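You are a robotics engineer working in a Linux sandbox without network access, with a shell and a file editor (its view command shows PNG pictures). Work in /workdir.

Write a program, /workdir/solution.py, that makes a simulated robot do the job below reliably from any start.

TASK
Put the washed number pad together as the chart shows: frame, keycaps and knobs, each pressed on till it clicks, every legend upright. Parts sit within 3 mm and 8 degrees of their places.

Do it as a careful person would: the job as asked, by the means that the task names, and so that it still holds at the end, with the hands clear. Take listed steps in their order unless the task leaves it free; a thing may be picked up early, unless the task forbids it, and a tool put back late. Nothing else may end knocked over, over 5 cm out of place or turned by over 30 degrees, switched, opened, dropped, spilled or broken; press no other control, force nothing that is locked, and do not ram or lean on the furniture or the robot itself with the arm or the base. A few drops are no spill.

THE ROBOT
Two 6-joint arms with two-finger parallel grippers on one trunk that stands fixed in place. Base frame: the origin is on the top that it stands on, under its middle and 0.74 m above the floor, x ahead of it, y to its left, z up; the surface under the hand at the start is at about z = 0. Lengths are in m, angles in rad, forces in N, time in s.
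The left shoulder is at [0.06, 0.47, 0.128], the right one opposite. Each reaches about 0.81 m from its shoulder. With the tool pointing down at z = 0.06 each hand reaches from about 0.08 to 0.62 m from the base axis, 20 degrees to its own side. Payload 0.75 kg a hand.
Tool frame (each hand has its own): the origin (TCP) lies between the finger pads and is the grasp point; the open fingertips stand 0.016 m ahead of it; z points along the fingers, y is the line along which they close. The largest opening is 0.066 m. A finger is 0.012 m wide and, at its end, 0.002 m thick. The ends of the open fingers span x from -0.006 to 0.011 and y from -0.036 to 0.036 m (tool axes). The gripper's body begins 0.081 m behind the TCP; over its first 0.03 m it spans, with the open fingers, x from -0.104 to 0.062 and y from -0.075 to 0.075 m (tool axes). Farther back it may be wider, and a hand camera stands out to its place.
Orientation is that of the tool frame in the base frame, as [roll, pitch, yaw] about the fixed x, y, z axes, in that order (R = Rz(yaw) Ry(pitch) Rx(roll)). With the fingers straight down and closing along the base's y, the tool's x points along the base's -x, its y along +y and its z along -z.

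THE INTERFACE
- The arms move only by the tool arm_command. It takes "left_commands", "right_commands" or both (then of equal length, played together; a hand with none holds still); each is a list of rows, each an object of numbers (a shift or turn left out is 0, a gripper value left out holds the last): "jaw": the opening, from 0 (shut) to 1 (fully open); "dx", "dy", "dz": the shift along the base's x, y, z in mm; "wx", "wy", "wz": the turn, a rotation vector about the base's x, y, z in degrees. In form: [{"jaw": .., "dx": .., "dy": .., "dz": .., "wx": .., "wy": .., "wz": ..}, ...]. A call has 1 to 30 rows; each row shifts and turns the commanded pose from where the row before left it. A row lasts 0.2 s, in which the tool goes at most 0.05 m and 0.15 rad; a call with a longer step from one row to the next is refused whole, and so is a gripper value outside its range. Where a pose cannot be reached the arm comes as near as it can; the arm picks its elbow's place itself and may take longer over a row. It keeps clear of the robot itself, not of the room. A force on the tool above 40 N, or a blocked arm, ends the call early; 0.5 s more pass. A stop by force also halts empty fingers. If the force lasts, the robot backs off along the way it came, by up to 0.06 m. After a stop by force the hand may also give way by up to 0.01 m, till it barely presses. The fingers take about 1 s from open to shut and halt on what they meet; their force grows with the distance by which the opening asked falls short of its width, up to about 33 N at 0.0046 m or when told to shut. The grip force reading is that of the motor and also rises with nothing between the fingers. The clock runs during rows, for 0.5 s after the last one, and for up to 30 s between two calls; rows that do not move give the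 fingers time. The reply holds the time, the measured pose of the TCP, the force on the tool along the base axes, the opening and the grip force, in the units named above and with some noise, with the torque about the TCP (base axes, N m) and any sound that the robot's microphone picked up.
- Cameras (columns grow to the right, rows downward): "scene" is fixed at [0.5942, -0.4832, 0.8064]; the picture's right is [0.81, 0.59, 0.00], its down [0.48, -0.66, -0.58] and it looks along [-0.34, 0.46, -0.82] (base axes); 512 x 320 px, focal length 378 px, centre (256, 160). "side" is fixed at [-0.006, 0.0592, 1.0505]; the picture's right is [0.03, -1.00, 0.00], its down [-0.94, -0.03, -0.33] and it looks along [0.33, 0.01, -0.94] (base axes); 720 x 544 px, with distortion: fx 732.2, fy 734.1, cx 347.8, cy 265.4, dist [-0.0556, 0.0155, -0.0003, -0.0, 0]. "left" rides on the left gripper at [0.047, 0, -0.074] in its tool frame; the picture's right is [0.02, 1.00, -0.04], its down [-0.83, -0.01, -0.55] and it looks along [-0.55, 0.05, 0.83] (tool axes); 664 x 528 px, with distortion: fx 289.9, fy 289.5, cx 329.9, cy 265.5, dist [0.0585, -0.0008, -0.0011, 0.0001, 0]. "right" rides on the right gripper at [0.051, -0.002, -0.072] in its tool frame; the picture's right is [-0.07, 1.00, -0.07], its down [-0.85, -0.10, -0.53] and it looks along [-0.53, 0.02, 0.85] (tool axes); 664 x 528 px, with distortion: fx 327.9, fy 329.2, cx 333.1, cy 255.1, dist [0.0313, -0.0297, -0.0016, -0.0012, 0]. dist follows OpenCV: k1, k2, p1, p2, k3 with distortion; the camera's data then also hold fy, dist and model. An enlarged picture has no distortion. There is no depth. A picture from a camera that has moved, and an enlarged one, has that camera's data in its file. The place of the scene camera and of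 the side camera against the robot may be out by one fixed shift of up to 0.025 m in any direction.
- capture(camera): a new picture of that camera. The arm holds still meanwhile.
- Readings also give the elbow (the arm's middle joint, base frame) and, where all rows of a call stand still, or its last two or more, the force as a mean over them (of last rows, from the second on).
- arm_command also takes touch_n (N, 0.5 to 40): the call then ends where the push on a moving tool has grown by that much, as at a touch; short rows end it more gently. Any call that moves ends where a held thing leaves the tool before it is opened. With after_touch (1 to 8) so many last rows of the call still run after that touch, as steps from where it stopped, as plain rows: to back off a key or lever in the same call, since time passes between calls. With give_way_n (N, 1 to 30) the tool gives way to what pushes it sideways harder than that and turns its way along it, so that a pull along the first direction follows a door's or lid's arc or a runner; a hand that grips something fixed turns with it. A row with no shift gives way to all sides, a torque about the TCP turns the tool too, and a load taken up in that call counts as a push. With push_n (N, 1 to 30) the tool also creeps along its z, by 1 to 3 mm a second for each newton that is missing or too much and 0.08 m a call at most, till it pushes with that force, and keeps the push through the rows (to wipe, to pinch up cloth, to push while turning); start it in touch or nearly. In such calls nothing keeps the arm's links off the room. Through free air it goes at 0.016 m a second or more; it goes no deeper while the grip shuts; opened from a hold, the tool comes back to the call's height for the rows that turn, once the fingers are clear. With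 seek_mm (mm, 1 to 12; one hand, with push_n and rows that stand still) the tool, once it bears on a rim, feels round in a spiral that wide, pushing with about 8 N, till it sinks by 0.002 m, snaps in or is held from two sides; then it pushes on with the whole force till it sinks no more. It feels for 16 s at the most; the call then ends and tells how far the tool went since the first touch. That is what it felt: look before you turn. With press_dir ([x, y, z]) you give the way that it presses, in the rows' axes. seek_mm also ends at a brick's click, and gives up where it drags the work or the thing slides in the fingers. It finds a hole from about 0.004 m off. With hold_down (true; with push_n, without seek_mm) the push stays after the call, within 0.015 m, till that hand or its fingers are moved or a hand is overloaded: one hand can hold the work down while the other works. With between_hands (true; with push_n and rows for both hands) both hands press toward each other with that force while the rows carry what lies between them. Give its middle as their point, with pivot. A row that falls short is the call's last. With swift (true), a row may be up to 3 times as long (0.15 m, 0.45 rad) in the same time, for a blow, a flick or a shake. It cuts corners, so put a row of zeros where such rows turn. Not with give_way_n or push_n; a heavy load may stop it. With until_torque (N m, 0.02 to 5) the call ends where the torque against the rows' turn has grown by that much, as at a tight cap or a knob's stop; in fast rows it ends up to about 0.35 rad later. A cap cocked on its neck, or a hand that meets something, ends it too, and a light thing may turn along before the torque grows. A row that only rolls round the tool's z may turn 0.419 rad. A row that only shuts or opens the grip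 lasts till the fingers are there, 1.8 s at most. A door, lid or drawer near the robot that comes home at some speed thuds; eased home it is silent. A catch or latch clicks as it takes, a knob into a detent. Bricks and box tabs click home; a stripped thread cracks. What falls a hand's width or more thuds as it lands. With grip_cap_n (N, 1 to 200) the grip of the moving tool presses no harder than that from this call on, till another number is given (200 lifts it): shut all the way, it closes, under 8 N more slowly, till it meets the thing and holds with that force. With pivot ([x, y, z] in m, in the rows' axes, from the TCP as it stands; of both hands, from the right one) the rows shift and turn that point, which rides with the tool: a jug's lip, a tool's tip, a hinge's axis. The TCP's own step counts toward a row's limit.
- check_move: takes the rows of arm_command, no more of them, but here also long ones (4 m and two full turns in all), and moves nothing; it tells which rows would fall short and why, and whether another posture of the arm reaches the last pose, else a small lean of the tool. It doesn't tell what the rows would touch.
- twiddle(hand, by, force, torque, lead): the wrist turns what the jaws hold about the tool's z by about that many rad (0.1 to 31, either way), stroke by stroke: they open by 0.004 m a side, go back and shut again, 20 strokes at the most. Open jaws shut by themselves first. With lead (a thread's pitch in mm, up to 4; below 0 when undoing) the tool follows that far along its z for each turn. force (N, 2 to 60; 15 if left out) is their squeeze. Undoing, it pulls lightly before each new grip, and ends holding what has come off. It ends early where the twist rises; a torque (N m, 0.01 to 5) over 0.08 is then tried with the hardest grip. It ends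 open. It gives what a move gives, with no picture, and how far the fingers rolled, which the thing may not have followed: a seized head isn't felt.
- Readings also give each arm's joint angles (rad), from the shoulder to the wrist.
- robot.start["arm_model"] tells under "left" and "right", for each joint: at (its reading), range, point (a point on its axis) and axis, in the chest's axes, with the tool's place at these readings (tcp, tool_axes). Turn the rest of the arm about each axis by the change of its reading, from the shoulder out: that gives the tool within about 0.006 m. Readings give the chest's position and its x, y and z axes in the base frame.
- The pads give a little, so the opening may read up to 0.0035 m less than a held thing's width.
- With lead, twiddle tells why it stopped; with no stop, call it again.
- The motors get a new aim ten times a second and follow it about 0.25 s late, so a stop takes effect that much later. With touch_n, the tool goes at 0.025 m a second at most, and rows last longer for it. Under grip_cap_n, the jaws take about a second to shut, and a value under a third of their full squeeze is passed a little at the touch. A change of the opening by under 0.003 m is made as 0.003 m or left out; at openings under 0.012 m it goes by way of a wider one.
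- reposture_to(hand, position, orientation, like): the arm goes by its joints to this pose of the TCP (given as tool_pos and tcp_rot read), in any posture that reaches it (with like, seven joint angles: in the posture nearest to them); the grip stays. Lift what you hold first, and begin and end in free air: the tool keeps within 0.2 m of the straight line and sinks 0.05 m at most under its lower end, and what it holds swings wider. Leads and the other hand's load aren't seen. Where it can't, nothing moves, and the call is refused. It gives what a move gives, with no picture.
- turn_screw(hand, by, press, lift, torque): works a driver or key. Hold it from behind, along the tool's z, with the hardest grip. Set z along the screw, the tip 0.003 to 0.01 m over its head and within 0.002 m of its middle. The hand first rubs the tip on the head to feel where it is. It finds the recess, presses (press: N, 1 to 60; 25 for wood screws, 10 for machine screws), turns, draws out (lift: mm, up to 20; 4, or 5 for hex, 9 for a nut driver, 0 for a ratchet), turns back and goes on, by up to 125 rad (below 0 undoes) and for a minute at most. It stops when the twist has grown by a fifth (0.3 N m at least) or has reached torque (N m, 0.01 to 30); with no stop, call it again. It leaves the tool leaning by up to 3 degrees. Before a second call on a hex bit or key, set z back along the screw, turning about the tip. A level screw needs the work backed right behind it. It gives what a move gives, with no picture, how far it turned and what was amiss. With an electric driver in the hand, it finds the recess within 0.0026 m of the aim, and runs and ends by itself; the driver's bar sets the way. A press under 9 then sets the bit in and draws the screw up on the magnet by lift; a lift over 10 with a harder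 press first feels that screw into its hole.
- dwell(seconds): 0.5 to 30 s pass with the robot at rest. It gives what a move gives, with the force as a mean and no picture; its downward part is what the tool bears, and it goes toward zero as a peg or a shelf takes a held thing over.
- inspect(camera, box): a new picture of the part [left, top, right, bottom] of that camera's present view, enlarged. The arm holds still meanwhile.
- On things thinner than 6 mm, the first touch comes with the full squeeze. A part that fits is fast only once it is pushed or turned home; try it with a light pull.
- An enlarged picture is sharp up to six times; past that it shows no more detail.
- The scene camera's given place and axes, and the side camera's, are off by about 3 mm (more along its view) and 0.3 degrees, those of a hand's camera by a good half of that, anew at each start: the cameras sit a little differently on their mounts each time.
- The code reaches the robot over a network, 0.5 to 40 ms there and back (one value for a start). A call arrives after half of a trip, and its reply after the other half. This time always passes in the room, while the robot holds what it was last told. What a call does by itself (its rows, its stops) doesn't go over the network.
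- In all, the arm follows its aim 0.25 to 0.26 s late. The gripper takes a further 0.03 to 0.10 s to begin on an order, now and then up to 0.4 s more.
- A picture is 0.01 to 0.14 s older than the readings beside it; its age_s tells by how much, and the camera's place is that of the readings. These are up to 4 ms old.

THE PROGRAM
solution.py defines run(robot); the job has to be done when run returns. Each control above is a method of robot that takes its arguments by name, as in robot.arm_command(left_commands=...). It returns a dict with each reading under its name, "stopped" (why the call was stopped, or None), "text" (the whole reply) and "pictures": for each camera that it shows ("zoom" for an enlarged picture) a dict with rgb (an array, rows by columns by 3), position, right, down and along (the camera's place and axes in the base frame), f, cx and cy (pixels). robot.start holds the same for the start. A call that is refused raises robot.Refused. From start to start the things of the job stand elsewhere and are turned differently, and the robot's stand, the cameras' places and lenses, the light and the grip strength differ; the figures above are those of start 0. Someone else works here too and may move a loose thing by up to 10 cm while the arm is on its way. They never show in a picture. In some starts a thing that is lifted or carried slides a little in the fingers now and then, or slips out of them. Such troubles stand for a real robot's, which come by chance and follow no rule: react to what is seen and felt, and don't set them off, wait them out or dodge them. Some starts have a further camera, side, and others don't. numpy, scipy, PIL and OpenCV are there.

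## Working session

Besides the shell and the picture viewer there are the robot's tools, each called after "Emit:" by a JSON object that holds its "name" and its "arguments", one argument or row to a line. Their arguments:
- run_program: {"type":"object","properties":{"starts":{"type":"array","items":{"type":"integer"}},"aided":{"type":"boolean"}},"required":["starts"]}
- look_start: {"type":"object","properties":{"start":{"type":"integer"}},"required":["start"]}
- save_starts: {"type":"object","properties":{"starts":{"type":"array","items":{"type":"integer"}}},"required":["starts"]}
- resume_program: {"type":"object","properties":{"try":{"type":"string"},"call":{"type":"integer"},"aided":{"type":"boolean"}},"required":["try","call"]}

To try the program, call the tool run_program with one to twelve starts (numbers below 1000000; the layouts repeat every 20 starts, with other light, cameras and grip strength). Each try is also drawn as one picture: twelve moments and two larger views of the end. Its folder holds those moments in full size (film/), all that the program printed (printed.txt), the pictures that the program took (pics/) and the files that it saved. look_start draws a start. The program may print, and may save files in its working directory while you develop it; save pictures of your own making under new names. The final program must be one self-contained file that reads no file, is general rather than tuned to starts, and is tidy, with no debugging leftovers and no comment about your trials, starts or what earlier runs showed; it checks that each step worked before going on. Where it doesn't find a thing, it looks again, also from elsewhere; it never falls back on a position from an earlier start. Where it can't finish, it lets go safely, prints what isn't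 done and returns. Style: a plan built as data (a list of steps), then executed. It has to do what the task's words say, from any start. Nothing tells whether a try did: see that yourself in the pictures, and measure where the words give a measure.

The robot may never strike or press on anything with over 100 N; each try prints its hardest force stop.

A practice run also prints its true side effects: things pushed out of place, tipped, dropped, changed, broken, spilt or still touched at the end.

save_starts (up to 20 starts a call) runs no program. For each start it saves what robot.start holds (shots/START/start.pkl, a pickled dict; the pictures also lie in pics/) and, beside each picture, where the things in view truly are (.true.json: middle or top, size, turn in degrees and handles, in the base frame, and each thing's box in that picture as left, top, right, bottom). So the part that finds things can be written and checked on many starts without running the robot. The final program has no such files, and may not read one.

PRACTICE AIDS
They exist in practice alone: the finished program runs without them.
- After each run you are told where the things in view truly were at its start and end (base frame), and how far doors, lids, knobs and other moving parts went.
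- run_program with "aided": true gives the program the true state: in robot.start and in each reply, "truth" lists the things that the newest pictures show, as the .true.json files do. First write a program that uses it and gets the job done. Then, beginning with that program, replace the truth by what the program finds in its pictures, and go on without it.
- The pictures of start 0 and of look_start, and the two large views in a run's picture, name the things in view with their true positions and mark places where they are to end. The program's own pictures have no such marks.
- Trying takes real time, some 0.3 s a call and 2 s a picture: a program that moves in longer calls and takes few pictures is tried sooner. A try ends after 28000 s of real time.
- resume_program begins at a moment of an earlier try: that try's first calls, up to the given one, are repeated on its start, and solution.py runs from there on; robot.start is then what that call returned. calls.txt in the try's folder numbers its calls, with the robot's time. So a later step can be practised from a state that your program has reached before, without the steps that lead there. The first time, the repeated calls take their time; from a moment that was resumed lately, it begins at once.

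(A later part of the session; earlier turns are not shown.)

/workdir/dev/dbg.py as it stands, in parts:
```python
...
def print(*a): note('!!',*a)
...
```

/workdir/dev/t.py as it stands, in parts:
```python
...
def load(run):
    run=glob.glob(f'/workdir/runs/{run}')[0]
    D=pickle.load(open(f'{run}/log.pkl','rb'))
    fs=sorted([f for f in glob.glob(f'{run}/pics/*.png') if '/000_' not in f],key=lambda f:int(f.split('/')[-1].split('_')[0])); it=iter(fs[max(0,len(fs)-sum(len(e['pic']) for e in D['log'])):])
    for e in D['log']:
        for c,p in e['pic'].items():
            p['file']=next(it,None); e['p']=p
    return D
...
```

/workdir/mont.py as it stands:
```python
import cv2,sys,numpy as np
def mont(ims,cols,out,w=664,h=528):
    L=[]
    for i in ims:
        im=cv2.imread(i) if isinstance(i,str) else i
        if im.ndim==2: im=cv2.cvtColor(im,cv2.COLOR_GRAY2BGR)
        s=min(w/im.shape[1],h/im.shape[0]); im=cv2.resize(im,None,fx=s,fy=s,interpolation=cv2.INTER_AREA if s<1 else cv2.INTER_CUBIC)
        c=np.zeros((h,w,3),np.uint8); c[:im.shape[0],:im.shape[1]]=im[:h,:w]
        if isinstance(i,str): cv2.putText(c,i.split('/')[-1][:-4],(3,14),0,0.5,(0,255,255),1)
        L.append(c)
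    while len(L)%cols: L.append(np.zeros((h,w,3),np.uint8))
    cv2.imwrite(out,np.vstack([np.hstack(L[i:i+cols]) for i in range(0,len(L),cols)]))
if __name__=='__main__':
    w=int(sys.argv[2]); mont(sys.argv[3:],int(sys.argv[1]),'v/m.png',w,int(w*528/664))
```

```bash
cd /workdir; cat src/e_room.py src/g_bench.py; cat src/i_run.py
```

```text
# ---------------------------------------------------------------- keeping clear

class Room:
    """What stands in the arms' way: the chart, the walls, the camera pole, the arms' own bases, and the pad."""

    POLE = np.array([0.02, 0.0])
    CHART_SLOPE = 60 * DEG
    WAYS = ring(1, n=72)[np.r_[0:4, 50:72]]

    def __init__(self):
        self.table = 0.0
        self.chart, self.chart_width = None, 0.0
        self.bounds = np.ones(len(self.WAYS))
        self.pad = None

    def from_chart(self, points):
        if self.chart is None:
            return np.ones(points.shape[:-1])
        x, y, z = np.moveaxis(act(inv(self.chart), points), -1, 0)
        sides = np.array([z * np.cos(self.CHART_SLOPE) - x * np.sin(self.CHART_SLOPE),
                          abs(y) - self.chart_width / 2, z - 0.63 * self.chart_width])
        return sides.max(0)

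    def from_walls(self, points):
        """Walls may stand beyond the table, ahead and to the right; a sill may jut out over its far edge."""
        return (self.bounds - 0.05 * self.WAYS[:, 0] - points @ self.WAYS.T).min(-1)

    def from_robot(self, arm, points):
        def from_post(middle, radius, height):
            return np.maximum(norm(points[..., :2] - middle) - radius, points[..., 2] - height)

        leaning = self.POLE - np.maximum(points[..., 2:] - 0.1, 0) * [0.2, 0]
        return np.min([from_post(self.POLE, 0.045, 0.11), from_post(leaning, 0.03, 1),
                       from_post(arm.shoulder[:2], 0.075, 0.17)], 0)

    def from_pad(self, points):
        if self.pad is None:
            return np.ones(points.shape[:-1])
        return (abs(act(inv(self.pad), points) - [0, 0.012, -0.03]) - [0.05, 0.07, 0.05]).max(-1)

    def clearances(self, arm, q, load=()):
        """How far hand, forearm and load (points in the tool frame) are from furniture, the robot and the pad."""
        points = act(arm.fk(q), np.vstack([HAND, *load]))
        forearm = np.linspace(*arm.elbow_and_wrist(q), 6)
        furniture = np.r_[self.from_chart(points), self.from_chart(forearm) - 0.04, self.from_walls(points)].min()
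        return np.array([furniture, self.from_robot(arm, points).min(), self.from_pad(points).min()])

    def routes(self, arm, start, goal, load=()):
        """Yields free paths between two postures: round the shoulder, with ever larger detours."""
        def polar(q):
            x, y, z = act(arm.fk(q), TIP) - arm.shoulder
            return np.array([q[0] + wrap(np.arctan2(y, x) - q[0]), np.hypot(x, y), z])

        def along(u, detour):
            heading, radius, z = a + (b - a) * u
            out, up, ahead = np.array(detour) * np.sin(np.pi * min(2 * u, 2 - 2 * u, 0.5))
            R = arm.fk(start + (goal - start) * u)[:3, :3]
            return pose(R, arm.shoulder + rz(heading) @ [radius + out, 0, z] + [ahead, 0, up]) @ shift(*-TIP)

        a, b = polar(start), polar(goal)
        ends = np.minimum(self.clearances(arm, start, load), self.clearances(arm, goal, load))
        wanted = np.minimum(ends - 2 * MM, [0.03, 0.025, 0.008])
        detours = itertools.product((0, -0.03, -0.07, -0.12, -0.2, 0.04, 0.1), (0, 0.02, 0.05, 0.1, 0.2), (0, 0.1, 0.2))
        shares = np.linspace(0, 1, 33)
        for detour in sorted(detours, key=lambda detour: np.abs(detour) @ [1, 2, 1.5]):
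            postures = (arm.ik(along(u, detour)) for u in shares[1:-1])
            if all(arm.reaches(q, 0.5) and np.all(self.clearances(arm, q, load) > wanted) for q in postures):
                poses = [along(u, detour) for u in shares]
                rows = np.cumsum([0] + [max(norm((B - A)[:3, 3]) / 0.036, norm(rotvec(B[:3, :3] @ A[:3, :3].T)) / 0.13)
                                        for A, B in zip(poses, poses[1:])])
                count = int(rows[-1]) + 1
                stops = np.r_[np.arange(1, count), count - np.array([0.4, 0.1, 0])] * rows[-1] / count
                yield [arm.ik(along(u, detour)) for u in np.interp(stops, rows, shares)]

    def route(self, arm, T, load=(), then=()):
        """The first free path to T that the robot itself accepts, also with the poses that are to follow."""
        for _, path in zip(range(4), self.routes(arm, arm.joints(), arm.ik(T), load)):
            if arm.accepts([arm.fk(q - arm.offsets) for q in path + [arm.ik(after) for after in then]]):
                return path
        return None


# ---------------------------------------------------------------- the bench: where things are

class Bench:
    """Both arms, the room, and what is known of the pad and the loose parts."""

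    LOOKOUTS = [(0.25, 0), (0.36, 0), (0.36, -17), (0.36, -32), (0.14, 0), (0.03, 0)]

    def __init__(self, robot):
        self.arms = left, right = Arm(robot, "left"), Arm(robot, "right")
        left.other, right.other = right, left
        self.room, self.unit, self.parts = Room(), 0.97 * MM, {}
        self.parked, self.unknown = set(), []

    def move(self, arm, T, gap=None, load=()):
        """Goes to T. If there is no free way from here, it first goes back the way it came."""
        path = self.room.route(arm, T, load)
        if path is None and arm.way_back:
            arm.follow(arm.straight(arm.fk(arm.way_back[0])) + arm.way_back)
            path, arm.way_back = self.room.route(arm, T, load), []
        if path is None:
            raise Trouble(f"the {arm.name} arm has no free way")
        arm.travel(path, gap)

    def park(self, arm):
        if arm not in self.parked:
            self.move(arm, hold([0.28, arm.shoulder[1] * 0.92, 0.22], 0), WIDE)
            self.parked.add(arm)

    def use(self, arm):
        self.park(arm.other)
        if arm in self.parked and not arm.pinned:
            arm.pin_aim()
        self.parked.discard(arm)

    def nearest(self, point):
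        return min(self.arms, key=lambda arm: norm(arm.shoulder - point))

    def lookout(self, arm, x, lean, aside=0.24):
        return hold([x, np.sign(arm.shoulder[1]) * aside, 0.27], 0, lean * DEG)

    def wake(self):
        for arm in self.arms:
            arm.line(self.lookout(arm, *self.LOOKOUTS[0]), WIDE)
            arm.pin_aim()
            for aside in (0.15, 0.3, 0.2):
                if arm.find_fingertips():
                    break
                arm.line(self.lookout(arm, 0.3, 0, aside))

    def overview(self, aside=0.24):
        """Pictures of the whole table, by both arms."""
        views = []
        for arm in self.arms:
            self.use(arm)
            own = []
            for x, lean in self.LOOKOUTS:
                self.move(arm, self.lookout(arm, x, lean, aside), WIDE)
                own += arm.look_round()
            arm.table_tint = np.median(np.vstack([tint(v.rgb[::8, ::8][v.clear[::8, ::8] > 0]) for v in own]), 0)
            views += own
        return views

    def peer(self, arm, point, distance, yaw=None, margin=0.02):
        """Brings the camera to that distance from a point, as nearly over it as the arm can. Tells whether it could."""
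        self.use(arm)
        heading = np.arctan2(*(point - arm.shoulder)[1::-1])
        yaw = -arm.joints()[5] if yaw is None else yaw
        options = [(tilt + 0.3 * abs(turn), way, tilt * DEG, turn * DEG) for tilt in (0, 12, 24, 36, 48, 60)
                   for way in heading + np.arange(8 if tilt else 1) * np.pi / 4
                   for turn in (0, 25, -25, 60, -60, 120, -120, 180)]
        for _, way, tilt, turn in sorted(options):
            R = rz(way) @ rot([0, -tilt, 0]) @ rz(heading + yaw + turn - way) @ rot([0, np.pi, 0])
            T = pose(R, point) @ shift(*-arm.lens[:3, 3]) @ shift(0.14 * distance, 0, -distance)
            q, in_free_air = arm.ik(T), T[0, 3] > -0.02 and act(T, HAND)[:, 2].min() > self.room.table + 0.044
            if in_free_air and arm.reaches(q) and self.room.clearances(arm, q)[:2].min() > margin:
                path = self.room.route(arm, T)
                if path:
                    arm.travel(path)
                    return True
        return False

    def spot_pad(self, views):
        """Finds the bare pad from above, to a centimetre or two."""
        spots = {arm: Mosaic([v for v in views if v.arm is arm], 0.025).switches() for arm in self.arms}
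        middle = max(spots.values(), key=lambda spot: spot[0])[1] - 0.007 * UP
        for arm in (self.nearest(middle), self.nearest(middle).other):
            if self.peer(arm, middle, 0.33, 0, 0.04):
                pad = self.bare_pad(arm.look(middle + ring(0.12)), shift(*middle), 0.06, 180)
                if pad is not None:
                    return level(pad)
        return None

    def bare_pad(self, view, guess, radius, turn):
        """The pose of the bare pad in a view whose own pose is only roughly known, or None."""
        shape = pad_shape(self.unit)
        for factor in (1, 0.88, 1.12):
            T, _ = locate(view, shape, farther(view, guess, factor, 0), fan(turn, 5), radius, 0.05, 0.06)
            for _ in range(3):
                T, share = fit([view], shape, T, 4 * doubts(0.06), (12, 8, 5, 3))
            if share > 0.85:
                return T
        return None

    def calibrate(self):
        """Solves views from many sides for the joints' offsets and the pad's pose and size. Tells whether it could."""
        sights, pad = [], self.room.pad
        for number, arm in enumerate(self.arms):
            guess, doubt = pad, 0.04
            for distance, yaw in ((0.26, 0), (0.2, -80), (0.17, -150), (0.15, 0), (0.17, 75), (0.2, 150)):
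                if self.peer(arm, pad[:3, 3], distance, yaw * DEG, 0.04):
                    view = arm.look(act(guess, ring(0.075 + doubt, 0, (0, 0.012))))
                    seen = self.bare_pad(view, guess, doubt, 15)
                    if seen is not None:
                        sights.append((number, view.joints, inv(view.pose) @ seen))
                        guess, doubt = seen, 0.025
            if sum(sight[0] == number for sight in sights) < 2:
                return False

        def misses(x):
            truth = pad @ pose(rz(x[15]), x[12:15])
            found = [x[:12] / np.tile([0.004, 0.005, 0.005, 0.02, 0.02, 0.1], 2)]
            for number, joints, seen in sights:
                arm = self.arms[number]
                camera = arm.fk(joints + x[6 * number:6 * number + 6]) @ arm.lens
                off = inv(truth) @ camera @ pose(seen[:3, :3], seen[:3, 3] * (1 + x[16]))
                found += [off[:3, 3] / (0.4 * MM), rotvec(off[:3, :3]) / 0.003]
            return np.concatenate(found)

        x = least_squares(misses, np.zeros(17), loss="soft_l1", x_scale="jac").x
        self.arms[0].offsets, self.arms[1].offsets = x[:6], x[6:12]
        self.unit *= 1 + x[16]
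        self.room.pad = pad @ pose(rz(x[15]), x[12:15])
        self.room.table = self.room.pad[2, 3] - PLATE_HEIGHT * self.unit
        return True

    def map_room(self, views):
        mosaic = Mosaic(views, self.room.table)
        self.room.bounds, chart = mosaic.table_bounds(), mosaic.chart()
        if chart:
            self.room.chart, self.room.chart_width = chart

    def survey(self):
        for aside in (0.24, 0.15, 0.3):
            views = self.overview(aside)
            self.map_room(views)
            self.room.pad = self.spot_pad(views)
            if self.room.pad is not None and self.calibrate():
                break
        else:
            raise Trouble("the pad isn't to be seen")
        self.calibrate()
        for view in views:
            view.pose = view.arm.fk(view.joints + view.arm.offsets) @ view.arm.lens
        self.map_room(views)
        parts = [Frame(self.unit), *(Cap(key, self.unit) for key in KEYS), *(Knob(name, self.unit) for name in SHAFTS)]
        self.parts = {part.name: part for part in parts}
        self.take_stock(views)

    def seated(self, but=None):
        return [part for part in self.parts.values() if part.seated and part is not but]

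    def loose(self):
        return [part for part in self.parts.values() if not part.seated]

    def sorts(self):
        return [self.parts[name] for name in (*KEYS, "left knob")]

    def take_stock(self, views):
        """Notes where the loose parts stand, and where other small things lie, from pictures of the whole table."""
        room, frame = self.room, self.parts["frame"]
        mosaic = Mosaic(views, room.table + 8 * MM)
        allowed = (room.from_chart(mosaic.points) > 0) & (room.from_pad(mosaic.points) > 0)
        for part in self.loose():
            part.pose = None
        T = None if frame.seated else mosaic.frame(frame, allowed)
        if T is not None:
            frame.pose = shift(z=-8 * MM) @ T
            allowed &= frame.distance(T, mosaic.points) > 2 * MM
        allowed &= (room.from_walls(mosaic.points) > -0.02) & (mosaic.points[..., 0] > -0.04)
        for arm in self.arms:
            allowed &= room.from_robot(arm, mosaic.points) > 0
        places, sightings = [place - 8 * MM * UP for place in mosaic.blobs(allowed)], []
        for place in places:
            showing = [view for view in views if view.shows(place + ring(15 * MM)).all()]
            for view in sorted(showing, key=lambda view: norm(view.pose[:3, 3] - place))[:2]:
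                sighting = identify(view, place, self.sorts(), 8 * MM)
                sightings += [sighting] if sighting else []
                if sighting and sighting[0] > 0.9:
                    break
        for _, part, T in sorted(sightings, key=lambda item: -item[0]):
            self.note_part(part, T)
        self.unknown = [place for place in places if self.room_round(place[None], None) > 3 * MM
                        and min(place[0] + 0.02, room.from_chart(place), room.from_walls(place) - 0.02,
                                *(room.from_robot(arm, place) for arm in self.arms)) > 0.01]

    def note_part(self, part, T):
        alike = [self.parts[name] for name in SHAFTS] if part.name in SHAFTS else [part]
        missing = [part for part in alike if part.pose is None]
        if missing and self.room_round(T[None, :3, 3], None) > 0:
            missing[0].pose = level(T)

    def room_round(self, points, but, names=None):
        """How far these points are from all parts (of these names) but one, seen from above."""
        return min([part.distance(part.pose, points).min() for part in map(self.parts.get, names or self.parts)
                    if part is not but and part.pose is not None], default=1.0)

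    def examine(self, part, guesses):
        """Looks closely near these poses, noting the parts that stand there. Returns a toppled one, or None."""
        room, best = self.room, (0.3, None)
        for T in guesses:
            place, near = T[:3, 3], self.nearest(T[:3, 3])
            arm = next((arm for arm in (near, near.other) if self.peer(arm, place, 0.17)), None)
            view = arm and arm.look(place + ring(0.045))
            sighting = view and identify(view, place, self.sorts(), 15 * MM)
            if sighting:
                self.note_part(*sighting[1:])
            for toppled in part.other_faces() if view and not sighting else ():
                sureness, toppled.pose = toppled.find(view, T, 15 * MM, 180)
                middle = toppled.pose[None, :3, 3]
                if min(*room.from_pad(middle), *room.from_chart(middle), self.room_round(middle, None)) > 0:
                    best = max(best, (sureness - norm(middle[0] - place) / 0.07, toppled), key=lambda item: item[0])
            if part.pose is not None:
                return None
            if best[0] > 0.5:
                break
        return best[1]

    def note_pad(self, pad):
        self.room.pad = pad
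        for part in self.seated():
            part.pose = pad @ shift(*part.place())

    def see_pad(self, arm, part=None, radius=8 * MM, turn=4):
        """Measures the pad from where the arm is; `part` may hide some of it. Tells whether it was there."""
        view = arm.look(act(self.room.pad, ring(0.085 + radius, 0.01, (0, 0.012))))
        for solid in part.solids if part else ():
            view.hide(act(part.pose, solid + unit(solid - solid.mean(0)) * 1.5 * MM))
        pad, share = locate(view, pad_shape(self.unit, self.seated(part)), level(self.room.pad),
                            fan(turn, 4), radius, 0.04 * (turn < 30))
        if share > 0.6:
            self.note_pad(pad)
        return share > 0.6

    def search_pad(self, arm):
        for yaw in (0, 90, -60):
            if self.peer(arm, self.room.pad[:3, 3], 0.34, yaw * DEG) and self.see_pad(arm, None, 0.12, 180):
                return
        raise Trouble("the pad isn't to be seen")


# ---------------------------------------------------------------- the plan

PLAN = [
    ("wake",),
    ("survey",),
    ("mount", "frame"),
    ("require", "frame"),
    *(("mount", key) for key in KEYS),
    ("check", list(KEYS)),
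    *(("mount", knob) for knob in SHAFTS),
    ("check", ["frame", *SHAFTS]),
]


def run(robot):
    job = Job(robot)
    try:
        for step in PLAN:
            job.carry_out(*step)
    except SETBACKS as setback:
        print(setback)
    finally:
        job.finish()
```

```bash
cd /workdir; cat src/d_aparts.py src/a_geom.py src/b_hand.py
```

```text
# ---------------------------------------------------------------- the parts

# The parts' measures are those of a pad with this key pitch; `unit` is what one of them is in metres.
PITCH = 19.05
# Column and row of each key, in an order in which no cap has to go between two others.
KEYS = {"Num": (0, 0), "/": (1, 0), "x": (2, 0),
        "7": (0, 1), "8": (1, 1), "9": (2, 1),
        "4": (0, 2), "5": (1, 2), "6": (2, 2),
        "1": (0, 3), "2": (1, 3), "3": (2, 3),
        "0": (0.5, 4), "Del": (2, 4),
        "-": (3, 0), "+": (3, 1.5), "Enter": (3, 3.5)}
LIGHT_INK = ("Num", "/", "x", "-", "+", "Enter")
SHAFTS = {"left knob": (-21.8, 65.6), "right knob": (21.8, 65.6)}
PINS = [(x, y) for x in (-43.85, 43.85) for y in (-52.55, 75.5)]
PLATE_HEIGHT = 21.3

# The outlines of the upright legends: loops of x, y bytes, 19.8 to the unit, in base 85.
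LEGENDS = {
    "Num": ";T_-h<Lv6^^X38W1?Law4;%s;0r~y%_3-fX?fUH- 9~~d)E9oo=E)X*mI1@b!J?Kj4Obb*MSrS|fUFl!vYUpYYWE)l<N)<#LJsvb2Efy#"
           "p mo1eYmgu18qUod;!06EE&@IO<#45x6rz`",
    "/": "9AyS&0%GB|<Fop*{<a=q",
    "x": "A3YpA03qQ$)HBsB@DkJW-sa=x{sJB5Deo%u4-hIYDlz",
    "-": "!#2Yp#vV2vI3YMTHaN#P",
    "7": "I$_0N#Yo3S8%6#X?e^i(;Isj>1k(=m8xcE2",
    "8": "^aKk85dawX7~B=q3(fM)>(b`h<n8A8?Ee ^h^j$6GIj_6)OxM0UY%m>L}?y>_z {bSx;)K|(%$34m?)EeUu(+SD`!|}u8#njTm=ePm27Pu|"
         "LIn_JuGXg0K8xSfQG$=PaGE6I09$o",
    "9": "%AL%NH;y)+%%1 `AG{!6FnF#7atQA3=RMa_6zP1=osWA=soa7 0%GZ3)m6wv!!O7V(*ND~>+}2b4EY!X8UYpJ5ZDLN|IYBx<lo5J%*@!n;<"
         ")p)4z?x5Gut`*IV3MfB~%+*",
    "+": "`9SwQ_8-+9)C|`N^a%F^_vQ!V3+M|54hSp>E*L5u3?B+U",
    "4": "3_lI>3-H_U+Vu 2x7kSz1hIm3fB$P4z((@Ew(MxFxNxaMC?NFFYqk$EMW",
    "5": "&SJ*}<plN)2M!em8}Sy~3DEM;=-A=o!{Nf+$I;cm=C}a09lJ5gJKa6`I1DKt87BZK=^*Jv?Mg99GfXmICu0",
    "6": "%bv}RH;y=+HlWR* `wImN4+j_j8uc3G7TFHb1kL%+@zm$&>i_Tt {$t}>(@MuD#sA9Q*2w9(2DKcyEyXz4JMuULGY%>kA0H7S0V47p=M&`>"
         "=rQg-_C)|m3`ZI{GCVauE>I*|5@7",
    "1": "6=L>b%tg&E@I&=O_R;dq%+1Qm%d|YSKej&18_gHb",
    "2": "+gr;^#XZF{<1y(z@I?ek5<nF$3mfA0%G|=s!nQcJIMD0T^4}c;F&Z{4Ha#&+B3ln(^<w",
    "3": "_+#Z?)mF(y#W><K?L_xT2}ck?6*Lnj2_5bk?E>%s1^*HH8SNO|5Yzn6>($}s#O1=^$j;cl?6wBA8n`FEF~>O5JLop~Dg_k|B^56oH7YhZGf"
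         "5{`5n%",
    "Enter": "E)OshHx)Y(Jqj)f Z5(GDVHjK+QyNt5U+-WHV-jr? GaV@zA`>6~C+|7yL-0rUK>0NDF8D0}NC8R)Ll^ @*CzH-51y!&l%C}+wR;8;}"
             "hr;?F{Yj@a_5T`40 3nvC0{~G@l1P})B3+xr^8u1bO5fB&?8W<5B5G4 l_{0(#O=lM!}q24q57c&qz1nR!3n<*q!6JMq8+6l!5_pT!z"
             "c",
    "0": "{7MH%5J43)7#tY<6W|Qf0?+i&>)GV{<Q?cY@J0 `C{K&&q~E8#Q(|O*2U<!0JIvrEY3FUI2bcKCsGq%",
    "Del": "5Dym_BN{6eE(t6K5(W 7$pcF{}cQL{_q3k4BZ;pDcLsQJ?k*-C*>RD66_HAKKwomHybY^CM5 t}Mwa(k0m%+W*z`%j>`Btm>;O nmd@=#"
           "M;u`-Q(!*?gQ=?<|^7W%sB Q$SHYQQTnKW87msU_b",
}


class Part:
    """A part to be pressed on. Its origin is in its underside; `pose` is where it was last seen.

    Heights over the pad's plate: it rests loosely at `rests` and is fast at `home`; `approach` lists pairs of heights,
    at which it is looked at and lined up on its way down. In the fingers it takes a force of `push`.
    Its seat gives by `travel`; stopped more than `leeway` too high, it has missed the seat.
    `measure` gives its pose in a view, within a distance and so many degrees of a guess, or None.
    """

    turns, lean_rise, clicks_in_hand = [0.0], 4 * MM, False

    def __init__(self, name, unit, centre, height, rests, home, approach, push, travel=0.0, leeway=1.5):
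        self.name, self.unit, self.push = name, unit, push
        self.pose, self.seated, self.fast, self.failures, self.lost_at = None, False, False, 0, np.array([0.25, 0, 0])
        self.centre, self.approach = np.array(centre) * unit, np.array(approach) * unit
        self.height, self.rests, self.home = height * unit, rests * unit, home * unit
        self.travel, self.leeway = travel * unit, leeway * unit

    def place(self):
        """Its origin on the pad, once it is seated."""
        return np.r_[self.centre, self.home if self.fast else self.rests]

    def seat(self, pad, z):
        return pad @ shift(*self.centre, z)

    def corners(self):
        return np.vstack(self.solids)

    def radius(self):
        return norm(self.corners()[:, :2]).max()

    def distance(self, T, points):
        """How far these points are from its footprint at T."""
        return from_box(act(inv(T), points), self.corners())

    def presses(self):
        """Yields where the fingertips can press on it, the tool's yaw, its opening, and a cost."""
        for yaw in np.arange(0, 360, 30) * DEG:
            yield self.height * UP, yaw, 0.0, 0.0

    def other_faces(self):
        """The ways it may lie after a fall."""
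        return []

    def likeliest(self, view, poses, T, known):
        """Which of these poses fits a view best, without straying far from T. T is good along the `known` axes."""
        return max(poses, key=lambda P: view.agreement(self.shape, P) - norm((P - T)[:3, 3] * known) / 0.03
                   - 1.5 * tilt_of(inv(T) @ P))


class Cap(Part):
    clicks_in_hand = True

    def __init__(self, key, unit):
        column, row = KEYS[key]
        super().__init__(key, unit, ((column - 1.5) * PITCH, (2 - row) * PITCH), 12, 7.7, 6.7, [(15.5, 9)], 29, 4)
        x, y = self.stretch = [PITCH * (place % 1) for place in KEYS[key]]
        low, top = (oblong(-a - x, a + x, -a - y, a + y, z) * unit for a, z in ((9.04, 0), (7.08, 12)))
        self.solids = [np.vstack([low, top])]
        self.hollows = [oblong(-a, a, -b, b, 0) * unit for a, b in ((8.05 + x, 8.05 + y), (2.1, 2.1))]
        self.outline, self.legend = Shape().wall(low, top).block(low, top), Shape()
        loops = [np.frombuffer(base64.b85decode(text), np.int8).reshape(-1, 2) for text in LEGENDS[key].split()]
        for loop in loops:
            self.legend.loop(np.c_[loop / 19.8, np.full(len(loop), 12.45)] * unit)
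        self.shape = Shape().wall(low, top).join(self.legend, 0)
        ink = cv2.fillPoly(np.zeros((264, 264), np.float32), [loop * [1, -1] + 132 for loop in loops], 1)
        ink = cv2.GaussianBlur(cv2.resize(ink, (44, 44), interpolation=cv2.INTER_AREA), (0, 0), 0.9)
        self.ink = self.pattern(ink) * (1 if key in LIGHT_INK else -1)

    @staticmethod
    def pattern(image):
        image = image - cv2.GaussianBlur(image, (0, 0), 8)
        return (image - image.mean()) / (image.std() + 1e-6)

    def likeness(self, view, T):
        """How well the top of a cap at T shows this legend, from -1 to 1."""
        face = view.flat(T @ shift(z=12.45 * self.unit), 132 / 19.8 * self.unit, 44)[..., 1]
        return np.mean(self.pattern(face) * self.ink)

    def read(self, view, T):
        """The likeness and the pose of the best way round for this legend."""
        quarters = (0, 2) if any(self.stretch) else (0, 1, 2, 3)
        poses = [T @ pose(rz(k * np.pi / 2)) for k in quarters]
        return max(((self.likeness(view, P), P) for P in poses), key=lambda item: item[0])

    def measure(self, view, T, radius, turn, known):
        """The legend tells the line of sight; the edges then tell how far along it the cap is."""
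        yaws, poses = fan(turn, 5), []
        for tilt_doubt, enough in ((0.003, 0.6), (0.05, 0.3)):
            for shape in (self.outline, self.shape, self.legend):
                _, rough = self.read(view, locate(view, shape, T, yaws, radius, 0.04, tilt_doubt)[0])
                rough = at_height(view, fit([view], self.legend, rough, doubts(0.001), (6, 3))[0], T[2, 3], self.height)
                guesses = [farther(view, rough, factor, self.height) for factor in np.linspace(0.94, 1.06, 7)]
                poses += [fit([view], self.shape, guess, doubts(tilt_doubt), (4, 3))[0] for guess in guesses]
            seen = self.likeliest(view, poses, T, known)
            if view.agreement(self.shape, seen) > enough and self.likeness(view, seen) > 0.7:
                return seen
        return None

    def other_faces(self):
        sides = [Toppled(self, yaw, 99.3, 180) for yaw in (0, 90)[:1 + any(self.stretch)]]
        return sides + [Toppled(self, 90 * bool(self.stretch[0]), 180, 45 + 45 * any(self.stretch))]

    def grips(self):
        """Yields the fingertips' place, the tool's yaw, the width there, and a cost."""
        for k in range(4):
            yield 4.4 * self.unit * UP, k * np.pi / 2, (16.7 + 2 * self.stretch[1 - k % 2]) * self.unit, 0.0


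class Knob(Part):
    turns = np.arange(0, 360, 30) * DEG

    def __init__(self, name, unit):
        super().__init__(name, unit, SHAFTS[name], 15, 10.9, 8.2, [(21, 18.5)], 4, leeway=3)
        low, top = ring(8.9, 0, n=32) * unit, ring(8.9, 14.1, n=32) * unit
        self.solids, self.hollows = [np.vstack([low, top])], [ring(3.2) * unit]
        self.outline = self.shape = Shape().wall(low, top, True).block(low[::8], top[::8]).block(low[4::8], top[4::8])
        self.rim = Shape().loop(top)

    def likeness(self, view, T):
        """How well a light disc without a hole shows at T, from -1 to 1."""
        face = np.log(view.flat(T @ shift(z=14.1 * self.unit), 12 * self.unit, 48)[..., 0] + 6)
        radii, slope = norm(np.dstack(np.indices(face.shape)) - 23.5) / 2, np.hypot(*np.gradient(face))
        if slope[abs(radii - 3.1) < 0.8].mean() > 3 * slope[abs(radii - 6) < 1].mean() + 0.015:
            return -1.0
        return np.corrcoef(face.ravel(), radii.ravel() < 8.9)[0, 1]

    def measure(self, view, T, radius, turn, known):
        """Its wall mirrors the room; where that doesn't show, it is found by its top and taken to be as high as T."""
        seen, share = locate(view, self.shape, T, [0], radius, 0.04, 0.001)
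        if share < 0.62:
            seen = at_height(view, locate(view, self.rim, T, [0], radius, 0, 0.001)[0], T[2, 3], self.height)
            if share + 2 * self.likeness(view, seen) < 1.45:
                return None
        return pose(T[:3, :3], seen[:3, 3])

    def other_faces(self):
        return [Toppled(self, 0, 90, 90), Toppled(self, 0, 180, 0)]

    def grips(self):
        for yaw in self.turns:
            yield 5 * self.unit * UP, yaw, 17.8 * self.unit, 0.0


class Frame(Part):
    lean_rise = 7 * MM

    def __init__(self, unit):
        super().__init__("frame", unit, (0, 0), 7.6, 2.1, 0.45, [(21, 19), (8.5, 5.5)], 2, leeway=3.5)
        outer = [oblong(-48.55, 48.55, -57.4, 81.4, z) * unit for z in (0, 7.6)]
        window = [oblong(-39.6, 39.6, -49.05, 49.05, z) * unit for z in (0, 7.6)]
        self.outer, self.window = outer[1], window[1]
        self.outline = self.shape = Shape().wall(*outer).wall(*(loop[::-1] for loop in window))
        for k in range(4):
            self.shape.block(*(np.array([a[k - 1], a[k], b[k], b[k - 1]]) for a, b in zip(outer, window)))
        self.solids = self.shape.blocks.reshape(4, 8, 3)
        for centre in SHAFTS.values():
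            self.shape.loop(ring(4.12, 7.6, centre) * unit)
        for centre in PINS:
            self.shape.loop(ring(2.02, 7.6, centre, 8) * unit)

    def corners(self):
        return np.vstack([np.linspace(self.outer[k - 1], self.outer[k], 6) for k in range(4)]) - self.height * UP

    def distance(self, T, points):
        return np.maximum(super().distance(T, points), -from_box(act(inv(T), points), self.window))

    def measure(self, view, T, radius, turn, known):
        """Where it doesn't show plainly at the slant of T, it may have sagged in the fingers."""
        seen, share = locate(view, self.shape, T, fan(turn, 4), radius, 0.04, 0.003)
        if share > 0.75 and abs(seen[2, 3] - T[2, 3]) < 2 * MM:
            return seen
        sagged = [nudged(T, np.r_[0, 0, -drop * MM, np.array(slant) * DEG])
                  for drop in (0, 3, 6) for slant in itertools.product((-3, 0, 3), repeat=3)]
        poses = [fit([view], self.shape, slid(view, P, pixels, self.height), doubts(0.05), (12, 8, 5, 3, 2))[0]
                 for _, pixels, P in hunt(view, self.shape, sagged, 6 * MM)[:12]]
        seen = self.likeliest(view, [seen, fit([view], self.shape, seen, doubts(0.05))[0], *poses], T, known)
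        return seen if max(share, view.agreement(self.shape, seen)) > 0.55 else None

    def presses(self):
        """Pressed at one side it only tips, so the open fingers bridge a corner of its window."""
        for side in (-1, 1):
            for angle in np.array([30, 45, 60]) * DEG:
                x, y = np.array([42.5, 52.5]) * self.unit - (WIDE / 2 + MM) * np.array([np.sin(angle), np.cos(angle)])
                for flip in (0, np.pi):
                    yield np.array([side * x, y, self.height]), side * angle + flip, WIDE, abs(angle - 45 * DEG)

    def grips(self):
        for side in (-1, 1):
            for facing in (-1, 1):
                for y in (-28, -3, 25):
                    yield (np.array([side * 44.08, y, 1]) * self.unit, -facing * np.pi / 2, 8.95 * self.unit,
                           abs(y - 11 - 14 * facing) / 40)
            yield np.array([0, -53.2, 1]) * self.unit, (1 + side) * np.pi / 2, 8.35 * self.unit, 1.5
            yield np.array([0, 65.2, 1]) * self.unit, (1 + side) * np.pi / 2, 32.35 * self.unit, 1.5


class Toppled(Part):
    """A cap or knob that lies on another face, with its top tipped toward x. Its origin is under its middle.

    Turned by more than `span` degrees either way, it looks the same again.
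    """

    turns = ()

    def __init__(self, part, yaw, angle, span):
        R = rot([0, angle * DEG, 0]) @ rz(yaw * DEG)
        corners = part.corners() @ R.T
        super().__init__(part.name, part.unit, (0, 0), np.ptp(corners[:, 2]) / part.unit, 0, 0, [], 0)
        lying, edges = pose(R, -np.r_[corners.mean(0)[:2], corners[:, 2].min()]), Shape().join(part.outline, 0)
        for loop in part.hollows:
            edges.add(loop, np.roll(loop, -1, 0), -UP, -UP)
        self.solids, self.failures, self.span = [act(lying, part.corners())], part.failures, span
        ends, faces = np.swapaxes(act(lying, edges.ends), 0, 1), np.swapaxes(edges.faces @ R.T, 0, 1)
        self.shape = Shape().add(*ends, *faces, edges.smooth)

    def find(self, view, T, radius, turn):
        """How surely it lies near T and as high as T, and its pose. In doubt, it points the way that T does."""
        turn = min(turn, self.span)
        if turn > 90:
            same, opposite = (self.find(view, turned(T, angle), radius, 90) for angle in (0, np.pi))
            return same if same[0] > opposite[0] - 0.05 else opposite
        seen, _ = locate(view, self.shape, T, fan(turn, 5), radius, 0, 0.003)
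        sureness = view.agreement(self.shape, seen) - abs(seen[2, 3] - T[2, 3]) / 0.04
        return sureness, pose((seen if turn else T)[:3, :3], at_height(view, seen, T[2, 3], self.height / 2)[:3, 3])

    def measure(self, view, T, radius, turn, known):
        sureness, seen = self.find(view, T, radius, turn)
        return seen if sureness > 0.1 else None

    def grips(self):
        for yaw in (0, np.pi):
            yield np.array([-2, 0, 3.5]) * self.unit, yaw, np.ptp(self.corners()[:, 1]), 0.0

    def tipped_back(self, angle):
        """Its pose over its origin, once it is turned that far toward upright."""
        R = rot([0, -angle, 0])
        return pose(R, -np.r_[(self.corners() @ R.T).mean(0)[:2], (self.corners() @ R.T)[:, 2].min()])


def pad_shape(unit, seated=()):
    """The pad's edges with these parts on it. Its origin is the middle of the keys, on the plate."""
    shape, names = Shape(), [part.name for part in seated]
    for part in seated:
        shape.join(part.outline, part.place())
    if "frame" not in names:
        shape.loop(oblong(-38.9, 38.9, -48.4, 48.4, 0) * unit).loop(oblong(-48.6, 48.6, -57.2, 80.8, -1.1) * unit)
    for key, (column, row) in KEYS.items():
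        if key not in names:
            shape.loop((oblong(-3.25, 3.25, -2.8, 2.8, 6) + [(column - 1.5) * PITCH, (2 - row) * PITCH, 0]) * unit)
    for name, centre in SHAFTS.items():
        if "frame" in names and name not in names:
            shape.loop(ring(1.3, 16.6, centre, 6) * unit)
    return shape


"""Puts the number pad together: frame, keycaps and knobs, each pressed on till it clicks.

The hand cameras find everything by its edges, and tell the caps and their way round by the legends. Views of the pad
correct the joints' readings. Each part is measured again in the fingers, lined up with the pad and pressed home.
PLAN, at the end, lists the steps.
"""

import base64
import itertools
from functools import cached_property

import cv2
import numpy as np
from scipy.optimize import least_squares
from scipy.spatial.transform import Rotation

MM = 0.001
DEG = np.pi / 180
UP = np.array([0.0, 0.0, 1.0])


# ---------------------------------------------------------------- poses

def rot(vector):
    return cv2.Rodrigues(np.asarray(vector, float))[0]


def rotvec(R):
    return Rotation.from_matrix(R).as_rotvec()


def rz(angle):
    return rot([0, 0, angle])


def pose(R=np.eye(3), p=(0, 0, 0)):
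    T = np.eye(4)
    T[:3, :3], T[:3, 3] = R, p
    return T


def shift(x=0.0, y=0.0, z=0.0):
    return pose(p=(x, y, z))


def inv(T):
    return pose(T[:3, :3].T, -T[:3, :3].T @ T[:3, 3])


def act(T, points):
    return np.asarray(points, float) @ T[:3, :3].T + T[:3, 3]


def norm(v):
    return np.linalg.norm(v, axis=-1)


def unit(v):
    return v / np.maximum(norm(v), 1e-12)[..., None]


def wrap(angle, period=2 * np.pi):
    return (angle + period / 2) % period - period / 2


def yaw_of(T):
    return np.arctan2(T[1, 0] - T[0, 1], T[0, 0] + T[1, 1])


def tilt_of(T):
    return np.arccos(np.clip(abs(T[2, 2]), 0, 1))


def turned(T, angle):
    return pose(rz(angle) @ T[:3, :3], T[:3, 3])


def level(T):
    return pose(rz(yaw_of(T)), T[:3, 3])


def fan(turn, step):
    """Angles to both sides of zero, up to `turn` degrees and about `step` degrees apart."""
    return np.linspace(-turn, turn, 1 + 2 * int(turn / step)) * DEG


def ring(radius, z=0.0, centre=(0, 0), n=16):
    a = np.arange(n) * 2 * np.pi / n
    return np.c_[centre[0] + radius * np.cos(a), centre[1] + radius * np.sin(a), np.full(n, z)]


def oblong(x0, x1, y0, y1, z):
    return np.array([[x0, y0, z], [x1, y0, z], [x1, y1, z], [x0, y1, z]], float)


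def from_box(points, corners):
    """How far points lie outside the box round these corners, seen from above; below zero inside it."""
    return np.maximum(corners.min(0) - points, points - corners.max(0))[..., :2].max(-1)


# ---------------------------------------------------------------- the hand

WIDE = 66 * MM
TIP = np.array([2.5, 0, 16]) * MM
SQUEEZE = 2.3 * MM
HAND = np.vstack([np.linspace(a, b, 4) * [1, side, 1] * MM for side in (1, -1) for a, b in (
    ((-6, 18, 16), (-25, 60, -66)), ((11, 18, 16), (28, 60, -66)), ((-28, 77, -69), (30, 77, -69)),
    ((-28, 77, -81), (-104, 32, -81)), ((30, 77, -69), (66, 22, -62)), ((-104, 0, -81), (-104, 32, -125)),
    ((-28, 77, -110), (-45, 45, -200)), ((62, 45, -110), (45, 45, -200)))])
BODY = HAND[HAND[:, 2] < -30 * MM]


def fingertips(gap):
    """The edges of the fingertips that the hand's camera sees against the room, in the tool frame."""
    near, far, outer = np.array([[9.3, -0.15, 16], [-1.1, -0.15, 16], [9.3, 1.45, 16]]) * MM + [0, gap / 2, 0]
    back = np.array([[-2.7, 0.85, -12], [2.7, 4.5, -12]]) * MM
    shape = Shape()
    for side in ([1, 1, 1], [1, -1, 1]):
        shape.add(np.array([near, far, near, outer]) * side,
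                  np.array([far, far + back[0], outer, outer + back[1]]) * side, -UP, -UP)
    return shape


def finger_hulls(gap):
    points = np.array([[10, -0.7, 16], [-1.8, -0.7, 16], [10, 2, 16], [22, 21, -34], [27, 60, -45],
                       [-23, 3, -69], [0, 60, -69]]) * MM + [0, gap / 2, 0]
    return points, points * [1, -1, 1]


def hold(point, yaw, lean=0.0, roll=0.0):
    """The tool pose with the fingertips at a point, pointing down, leaning about the line along which they close."""
    return pose(rz(yaw) @ rot([roll, 0, 0]) @ rot([0, np.pi + lean, 0]), point) @ shift(*-TIP)


def above(T):
    return shift(z=14 * MM) @ T


def hover(T):
    return shift(z=18 * MM) @ T @ shift(z=-12 * MM)
```

```bash
cd /workdir/dev; cat > /tmp/a.py <<'E'
import sys; sys.path.insert(0,'/workdir/dev')
from t import *
D=load('034_start64')
for e in D['log']:
    if 1340<=e['n']<=1362:
        print(e['n'],e['name'])
        if e['name'] in('arm_command',):
            for r in e['args'].get('left_commands',[])[-6:]: print('    ',r)
            r=e['read']; print('    ->',r['left_tool_pos'],r['left_tcp_rot'],r['left_wrist_force'],r['left_joint angles'])
        if e['name']=='check_move': print('    ',e['read']['text'][:200])
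E
python3 /tmp/a.py; grep -n "\[13[0-3][0-9]\]" ../runs/034_start64/notes.txt | cut -c1-200
```

```text
1340 arm_command
     {'dx': -5.8, 'dy': -6.5, 'dz': 0.6, 'wx': 0.0, 'wy': -0.1, 'wz': -7.3}
     {'dx': -6.1, 'dy': -6.3, 'dz': 0.6, 'wx': -0.0, 'wy': -0.0, 'wz': -7.3}
     {'dx': -6.1, 'dy': -6.3, 'dz': 0.7, 'wx': -0.0, 'wy': -0.1, 'wz': -7.3}
     {'dx': -6.4, 'dy': -6.1, 'dz': 0.6, 'wx': -0.1, 'wy': -0.0, 'wz': -7.3}
     {'dx': -6.6, 'dy': -6.1, 'dz': 0.6, 'wx': -0.0, 'wy': -0.0, 'wz': -7.3}
     {'dx': -6.6, 'dy': -5.8, 'dz': 0.6, 'wx': -0.1, 'wy': -0.1, 'wz': -7.3}
    -> [0.21, 0.068, 0.0629] [-3.133, 0.011, 0.508] [-5.0, 13.6, -2.4] [1.21, 0.349, 0.0, 1.658, 0.012, 1.141, -1.431]
1341 arm_command
     {'dx': -6.9, 'dy': -9.0, 'dz': 0.7, 'wx': -0.1, 'wy': -0.0, 'wz': -7.3}
     {'dx': -7.0, 'dy': -9.3, 'dz': 0.7, 'wx': -0.1, 'wy': -0.0, 'wz': -7.3}
     {'dx': -7.3, 'dy': -9.5, 'dz': 0.8, 'wx': -0.0, 'wy': -0.1, 'wz': -7.3}
     {'dx': -4.6, 'dy': -5.7, 'dz': 0.4, 'wx': -0.1, 'wy': 0.0, 'wz': -4.4}
     {'dx': -2.3, 'dy': -2.8, 'dz': 0.2, 'wx': 0.0, 'wy': -0.0, 'wz': -2.2}
     {'dx': -0.7, 'dy': -0.9, 'dz': 0.1, 'wx': 0.0, 'wy': -0.0, 'wz': -0.7}
    -> [0.1437, -0.014, 0.0705] [-3.141, 0.016, -0.77] [-2.1, 18.8, -1.7] [1.396, 0.543, 0.0, 1.312, 0.009, 1.299, -2.52]
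1342 inspect
1343 inspect
1344 check_move
     every row is in reach
1345 arm_command
     {'dx': -0.4, 'dy': 2.4, 'dz': -4.2, 'wx': 0.4, 'wy': 0.1, 'wz': 0.0}
     {'dx': -0.1, 'dy': -1.7, 'dz': -5.0, 'wx': -0.2, 'wy': 0.0, 'wz': -0.1}
     {'dx': 3.2, 'dy': -0.9, 'dz': -4.2, 'wx': -0.2, 'wy': 0.1, 'wz': 0.3}
     {'dx': -0.1, 'dy': -0.9, 'dz': -2.8, 'wx': -0.1, 'wy': 0.0, 'wz': -0.0}
     {'dx': 0.1, 'dy': -0.4, 'dz': -0.9, 'wx': -0.1, 'wy': 0.0, 'wz': -0.0}
    -> [0.1438, -0.0189, 0.0564] [3.134, 0.016, -0.773] [-1.1, 1.9, 4.1] [1.396, 0.571, 0.0, 1.312, 0.014, 1.267, -2.524]
1346 inspect
1347 inspect
1348 check_move
     every row is in reach
1349 arm_command
     {'dx': 0.5, 'dy': 0.1, 'dz': 0.4, 'wx': 0.0, 'wy': 0.0, 'wz': 0.0}
     {'dx': 0.4, 'dy': 0.1, 'dz': 0.3, 'wx': 0.0, 'wy': 0.0, 'wz': 0.0}
     {'dx': 0.1, 'dy': 0.0, 'dz': 0.1, 'wx': 0.0, 'wy': 0.0, 'wz': 0.0}
     {'dx': 0.1, 'dy': 0.0, 'dz': 0.1, 'wx': 0.0, 'wy': 0.0, 'wz': 0.0}
    -> [0.145, -0.0187, 0.0557] [3.136, 0.017, -0.773] [-2.6, 10.8, 1.3] [1.393, 0.572, 0.0, 1.312, 0.014, 1.267, -2.527]
1350 check_move
     every row is in reach
1351 arm_command
     {'dx': -1.5, 'dy': -0.5, 'dz': -0.0, 'wx': -0.0, 'wy': -0.3, 'wz': -0.0}
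     {'dx': -0.1, 'dy': -0.0, 'dz': -3.3, 'wx': -0.3, 'wy': -0.2, 'wz': -0.0}
     {'dx': 0.3, 'dy': 0.1, 'dz': -2.3, 'wx': -0.2, 'wy': -0.1, 'wz': -0.0}
     {'dx': -0.5, 'dy': -0.1, 'dz': -0.9, 'wx': -0.1, 'wy': 0.0, 'wz': -0.1}
    -> [0.1475, -0.0213, 0.0529] [3.131, -0.005, -0.772] [3.6, -10.0, 10.2] [1.393, 0.572, 0.0, 1.321, 0.005, 1.237, -2.524]
1352 check_move
     every row is in reach
1353 arm_command
     {'dx': 0.2, 'dy': 0.8, 'dz': -2.4, 'wx': 0.3, 'wy': 0.1, 'wz': 0.0}
     {'dx': 0.1, 'dy': 0.8, 'dz': -2.5, 'wx': 0.3, 'wy': 0.1, 'wz': 0.0}
     {'dx': 0.2, 'dy': 0.7, 'dz': -2.1, 'wx': 0.3, 'wy': 0.1, 'wz': 0.1}
     {'dx': -0.0, 'dy': 0.0, 'dz': 0.0, 'wx': 0.0, 'wy': -0.0, 'wz': -0.0}
    -> [0.1485, -0.0222, 0.0507] [3.129, -0.014, -0.773] [4.1, -14.0, 13.0] [1.393, 0.572, 0.0, 1.33, 0.002, 1.22, -2.524]
1354 check_move
     every row is in reach
1355 arm_command
     {'dx': 4.5, 'dy': -8.1, 'dz': 18.9, 'wx': -3.0, 'wy': -1.0, 'wz': -0.0}
    -> [0.1485, -0.0223, 0.0507] [3.128, -0.014, -0.774] [-1.5, 7.4, -2.1] [1.393, 0.572, 0.0, 1.33, 0.002, 1.22, -2.524]
1356 check_move
     every row is in reach
1357 arm_command
     {'dx': 0.0, 'dy': 0.0, 'dz': 0.0, 'wx': 0.0, 'wy': 0.0, 'wz': 0.0, 'jaw': 0.28787878787878785}
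     {'dx': 0.0, 'dy': 0.0, 'dz': 0.0, 'wx': 0.0, 'wy': 0.0, 'wz': 0.0}
     {'dx': 0.0, 'dy': 0.0, 'dz': 0.0, 'wx': 0.0, 'wy': 0.0, 'wz': 0.0}
    -> [0.1485, -0.0223, 0.0507] [3.128, -0.014, -0.774] [0.4, -4.1, 1.9] [1.393, 0.572, 0.0, 1.33, 0.002, 1.22, -2.524]
1358 check_move
     every row is in reach
1359 arm_command
     {'dx': 0.4, 'dy': -2.4, 'dz': 12.0, 'wx': -1.3, 'wy': -0.2, 'wz': -0.0}
     {'dx': 0.0, 'dy': 0.2, 'dz': 3.0, 'wx': -0.0, 'wy': -0.0, 'wz': -0.0}
     {'dx': -0.0, 'dy': 0.1, 'dz': 2.2, 'wx': -0.0, 'wy': -0.0, 'wz': -0.0}
     {'dx': -0.0, 'dy': 0.0, 'dz': 0.8, 'wx': -0.0, 'wy': -0.0, 'wz': -0.0}
    -> [0.1489, -0.0239, 0.0572] [3.126, -0.019, -0.773] [1.9, -5.7, -5.4] [1.393, 0.567, 0.0, 1.314, 0.002, 1.234, -2.524]
1360 check_move
     every row is in reach
1361 arm_command
     {'dx': -0.0, 'dy': 0.0, 'dz': -0.0, 'wx': 0.0, 'wy': -0.0, 'wz': -0.3}
     {'dx': -0.2, 'dy': 1.0, 'dz': 3.7, 'wx': 0.2, 'wy': -0.0, 'wz': -0.1}
     {'dx': -0.5, 'dy': 0.7, 'dz': 2.7, 'wx': 0.0, 'wy': 0.1, 'wz': 0.0}
     {'dx': -0.0, 'dy': 0.2, 'dz': 1.0, 'wx': 0.1, 'wy': 0.0, 'wz': -0.0}
    -> [0.1489, -0.0223, 0.0627] [3.129, -0.018, -0.779] [-0.3, 2.0, -7.9] [1.393, 0.559, 0.0, 1.312, 0.0, 1.251, -2.529]
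1362 check_move
     every row is in reach
746:[1304]    pad True [0.2 -0.1 0.1 -0.0 -0.1 -0.0] share 0.87
747:[1308]     settle [-0.6 0.3 -5.6] -> [1.1 -0.3 1.0] [0.5 0.3 0.1] 2
748:[1312]     bear 4 [-0.5 0.9 -0.1] F [7.3 -0.3 13.3]
749:[1314]     bear 9 [-0.5 0.9 -0.1] F [3.1 -0.7 14.0]
750:[1316]    arm_command None ['heard: snap']
751:[1316]     bear 14 [-0.8 0.8 -1.2] F [-11.1 0.5 13.7]
752:[1318]     pressed [-1.1 -0.5 0.2] F [-16.1 1.2 -4.5] drift [0.1 -0.1 0.2 0.2 -0.0 -0.2]
753:[1323]    pad True [-0.1 -0.1 -0.1 0.1 0.0 -0.0] share 0.86
754:[1324]    see True [0.5 0.2 1.5 0.0 0.0 0.0] share 0.76
755:[1324]   on_seat True [0.5 0.2 9.8 0.0 0.0 0.0]
756:[1324] ===== right knob t 191.98
757:[1325] choose left at [350.8 252.0 -5.3] pt [0.0 0.0 4.7] lean 0 cost 0.00 2.35 None
758:[1329]    see True [-2.4 -4.2 1.4 0.0 0.0 0.0] share 0.77
759:[1333]     settle [-0.2 0.7 -2.3] -> [-0.1 -0.1 -0.1] [-0.3 -0.5 -0.0] 2
760:[1334]     gap 0.00 15.50
761:[1335]    see True [-0.0 -0.2 0.1 0.0 0.0 0.0] share 0.82
762:[1335]    held [0.2 0.2 5.3] roll 0.66
```

```bash
cd /workdir/dev; cat > /tmp/a.py <<'E'
import sys; sys.path.insert(0,'/workdir/dev')
from t import *
D=load('034_start64')
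for e in D['log']:
    if (1300<=e['n']<=1320 or 1340<=e['n']<=1362) and e['name']=='arm_command':
        r=e['read']; print(e['n'],list(e['args']),r['left_tool_pos'],r['left_wrist_force'],r['left_moment'])
print(D['start']['chest position'], D['start']['arm_model']['left']['point'][:2])
E
python3 /tmp/a.py; ls ../runs/034_start64 ../runs/034_start64/film; grep -n "pole\|POLE" -r /workdir/dev/*.py | head
```

```text
1303 ['left_commands'] [0.1588, -0.062, 0.0851] [2.5, -11.9, -3.8] [-0.34, 0.0, -0.05]
1306 ['left_commands'] [0.1589, -0.0608, 0.0645] [1.1, -5.8, 5.8] [0.26, 0.15, -0.02]
1308 ['left_commands'] [0.1573, -0.0602, 0.0579] [0.7, 0.6, 4.1] [0.3, 0.11, -0.05]
1310 ['left_commands'] [0.1586, -0.0592, 0.0567] [-5.0, 24.2, -2.2] [-0.27, -0.06, -0.05]
1312 ['left_commands'] [0.1592, -0.06, 0.0558] [1.0, -7.2, 13.3] [0.0, 0.02, 0.03]
1314 ['left_commands'] [0.1592, -0.06, 0.0558] [-0.1, -3.2, 14.0] [0.06, -0.06, 0.02]
1316 ['left_commands'] [0.1591, -0.0597, 0.0547] [-1.4, 11.0, 13.7] [-0.42, 0.03, 0.02]
1318 ['left_commands'] [0.1577, -0.0597, 0.0561] [-1.6, 16.1, -4.5] [-0.29, 0.03, -0.03]
1320 ['left_commands'] [0.1583, -0.0595, 0.0646] [-0.2, 2.0, -8.5] [-0.33, -0.16, 0.02]
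1340 ['left_commands'] [0.21, 0.068, 0.0629] [-5.0, 13.6, -2.4] [-0.14, 0.04, 0.07]
1341 ['left_commands'] [0.1437, -0.014, 0.0705] [-2.1, 18.8, -1.7] [-0.04, 0.05, 0.03]
1345 ['left_commands'] [0.1438, -0.0189, 0.0564] [-1.1, 1.9, 4.1] [0.36, -0.02, 0.03]
1349 ['left_commands'] [0.145, -0.0187, 0.0557] [-2.6, 10.8, 1.3] [-0.02, -0.07, 0.04]
1351 ['left_commands'] [0.1475, -0.0213, 0.0529] [3.6, -10.0, 10.2] [0.36, 0.11, -0.04]
1353 ['left_commands'] [0.1485, -0.0222, 0.0507] [4.1, -14.0, 13.0] [0.31, -0.03, -0.02]
1355 ['left_commands'] [0.1485, -0.0223, 0.0507] [-1.5, 7.4, -2.1] [-0.19, -0.09, 0.04]
1357 ['left_commands'] [0.1485, -0.0223, 0.0507] [0.4, -4.1, 1.9] [0.17, -0.01, -0.02]
1359 ['left_commands'] [0.1489, -0.0239, 0.0572] [1.9, -5.7, -5.4] [0.0, -0.04, -0.02]
1361 ['left_commands'] [0.1489, -0.0223, 0.0627] [-0.3, 2.0, -7.9] [-0.33, -0.03, 0.04]
[-0.0001, 0.0001, 0.1278] [[0.06, 0.47, -0.048], [0.06, 0.47, 0.0]]
../runs/034_start64:
calls.txt
film
film.png
log.pkl
notes.txt
pics
printed.txt
solution.py

../runs/034_start64/film:
00_0s.png
01_53s.png
02_133s.png
03_230s.png
04_357s.png
05_554s.png
06_847s.png
07_1042s.png
08_1285s.png
09_1581s.png
10_2052s.png
11_2421s.png
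```

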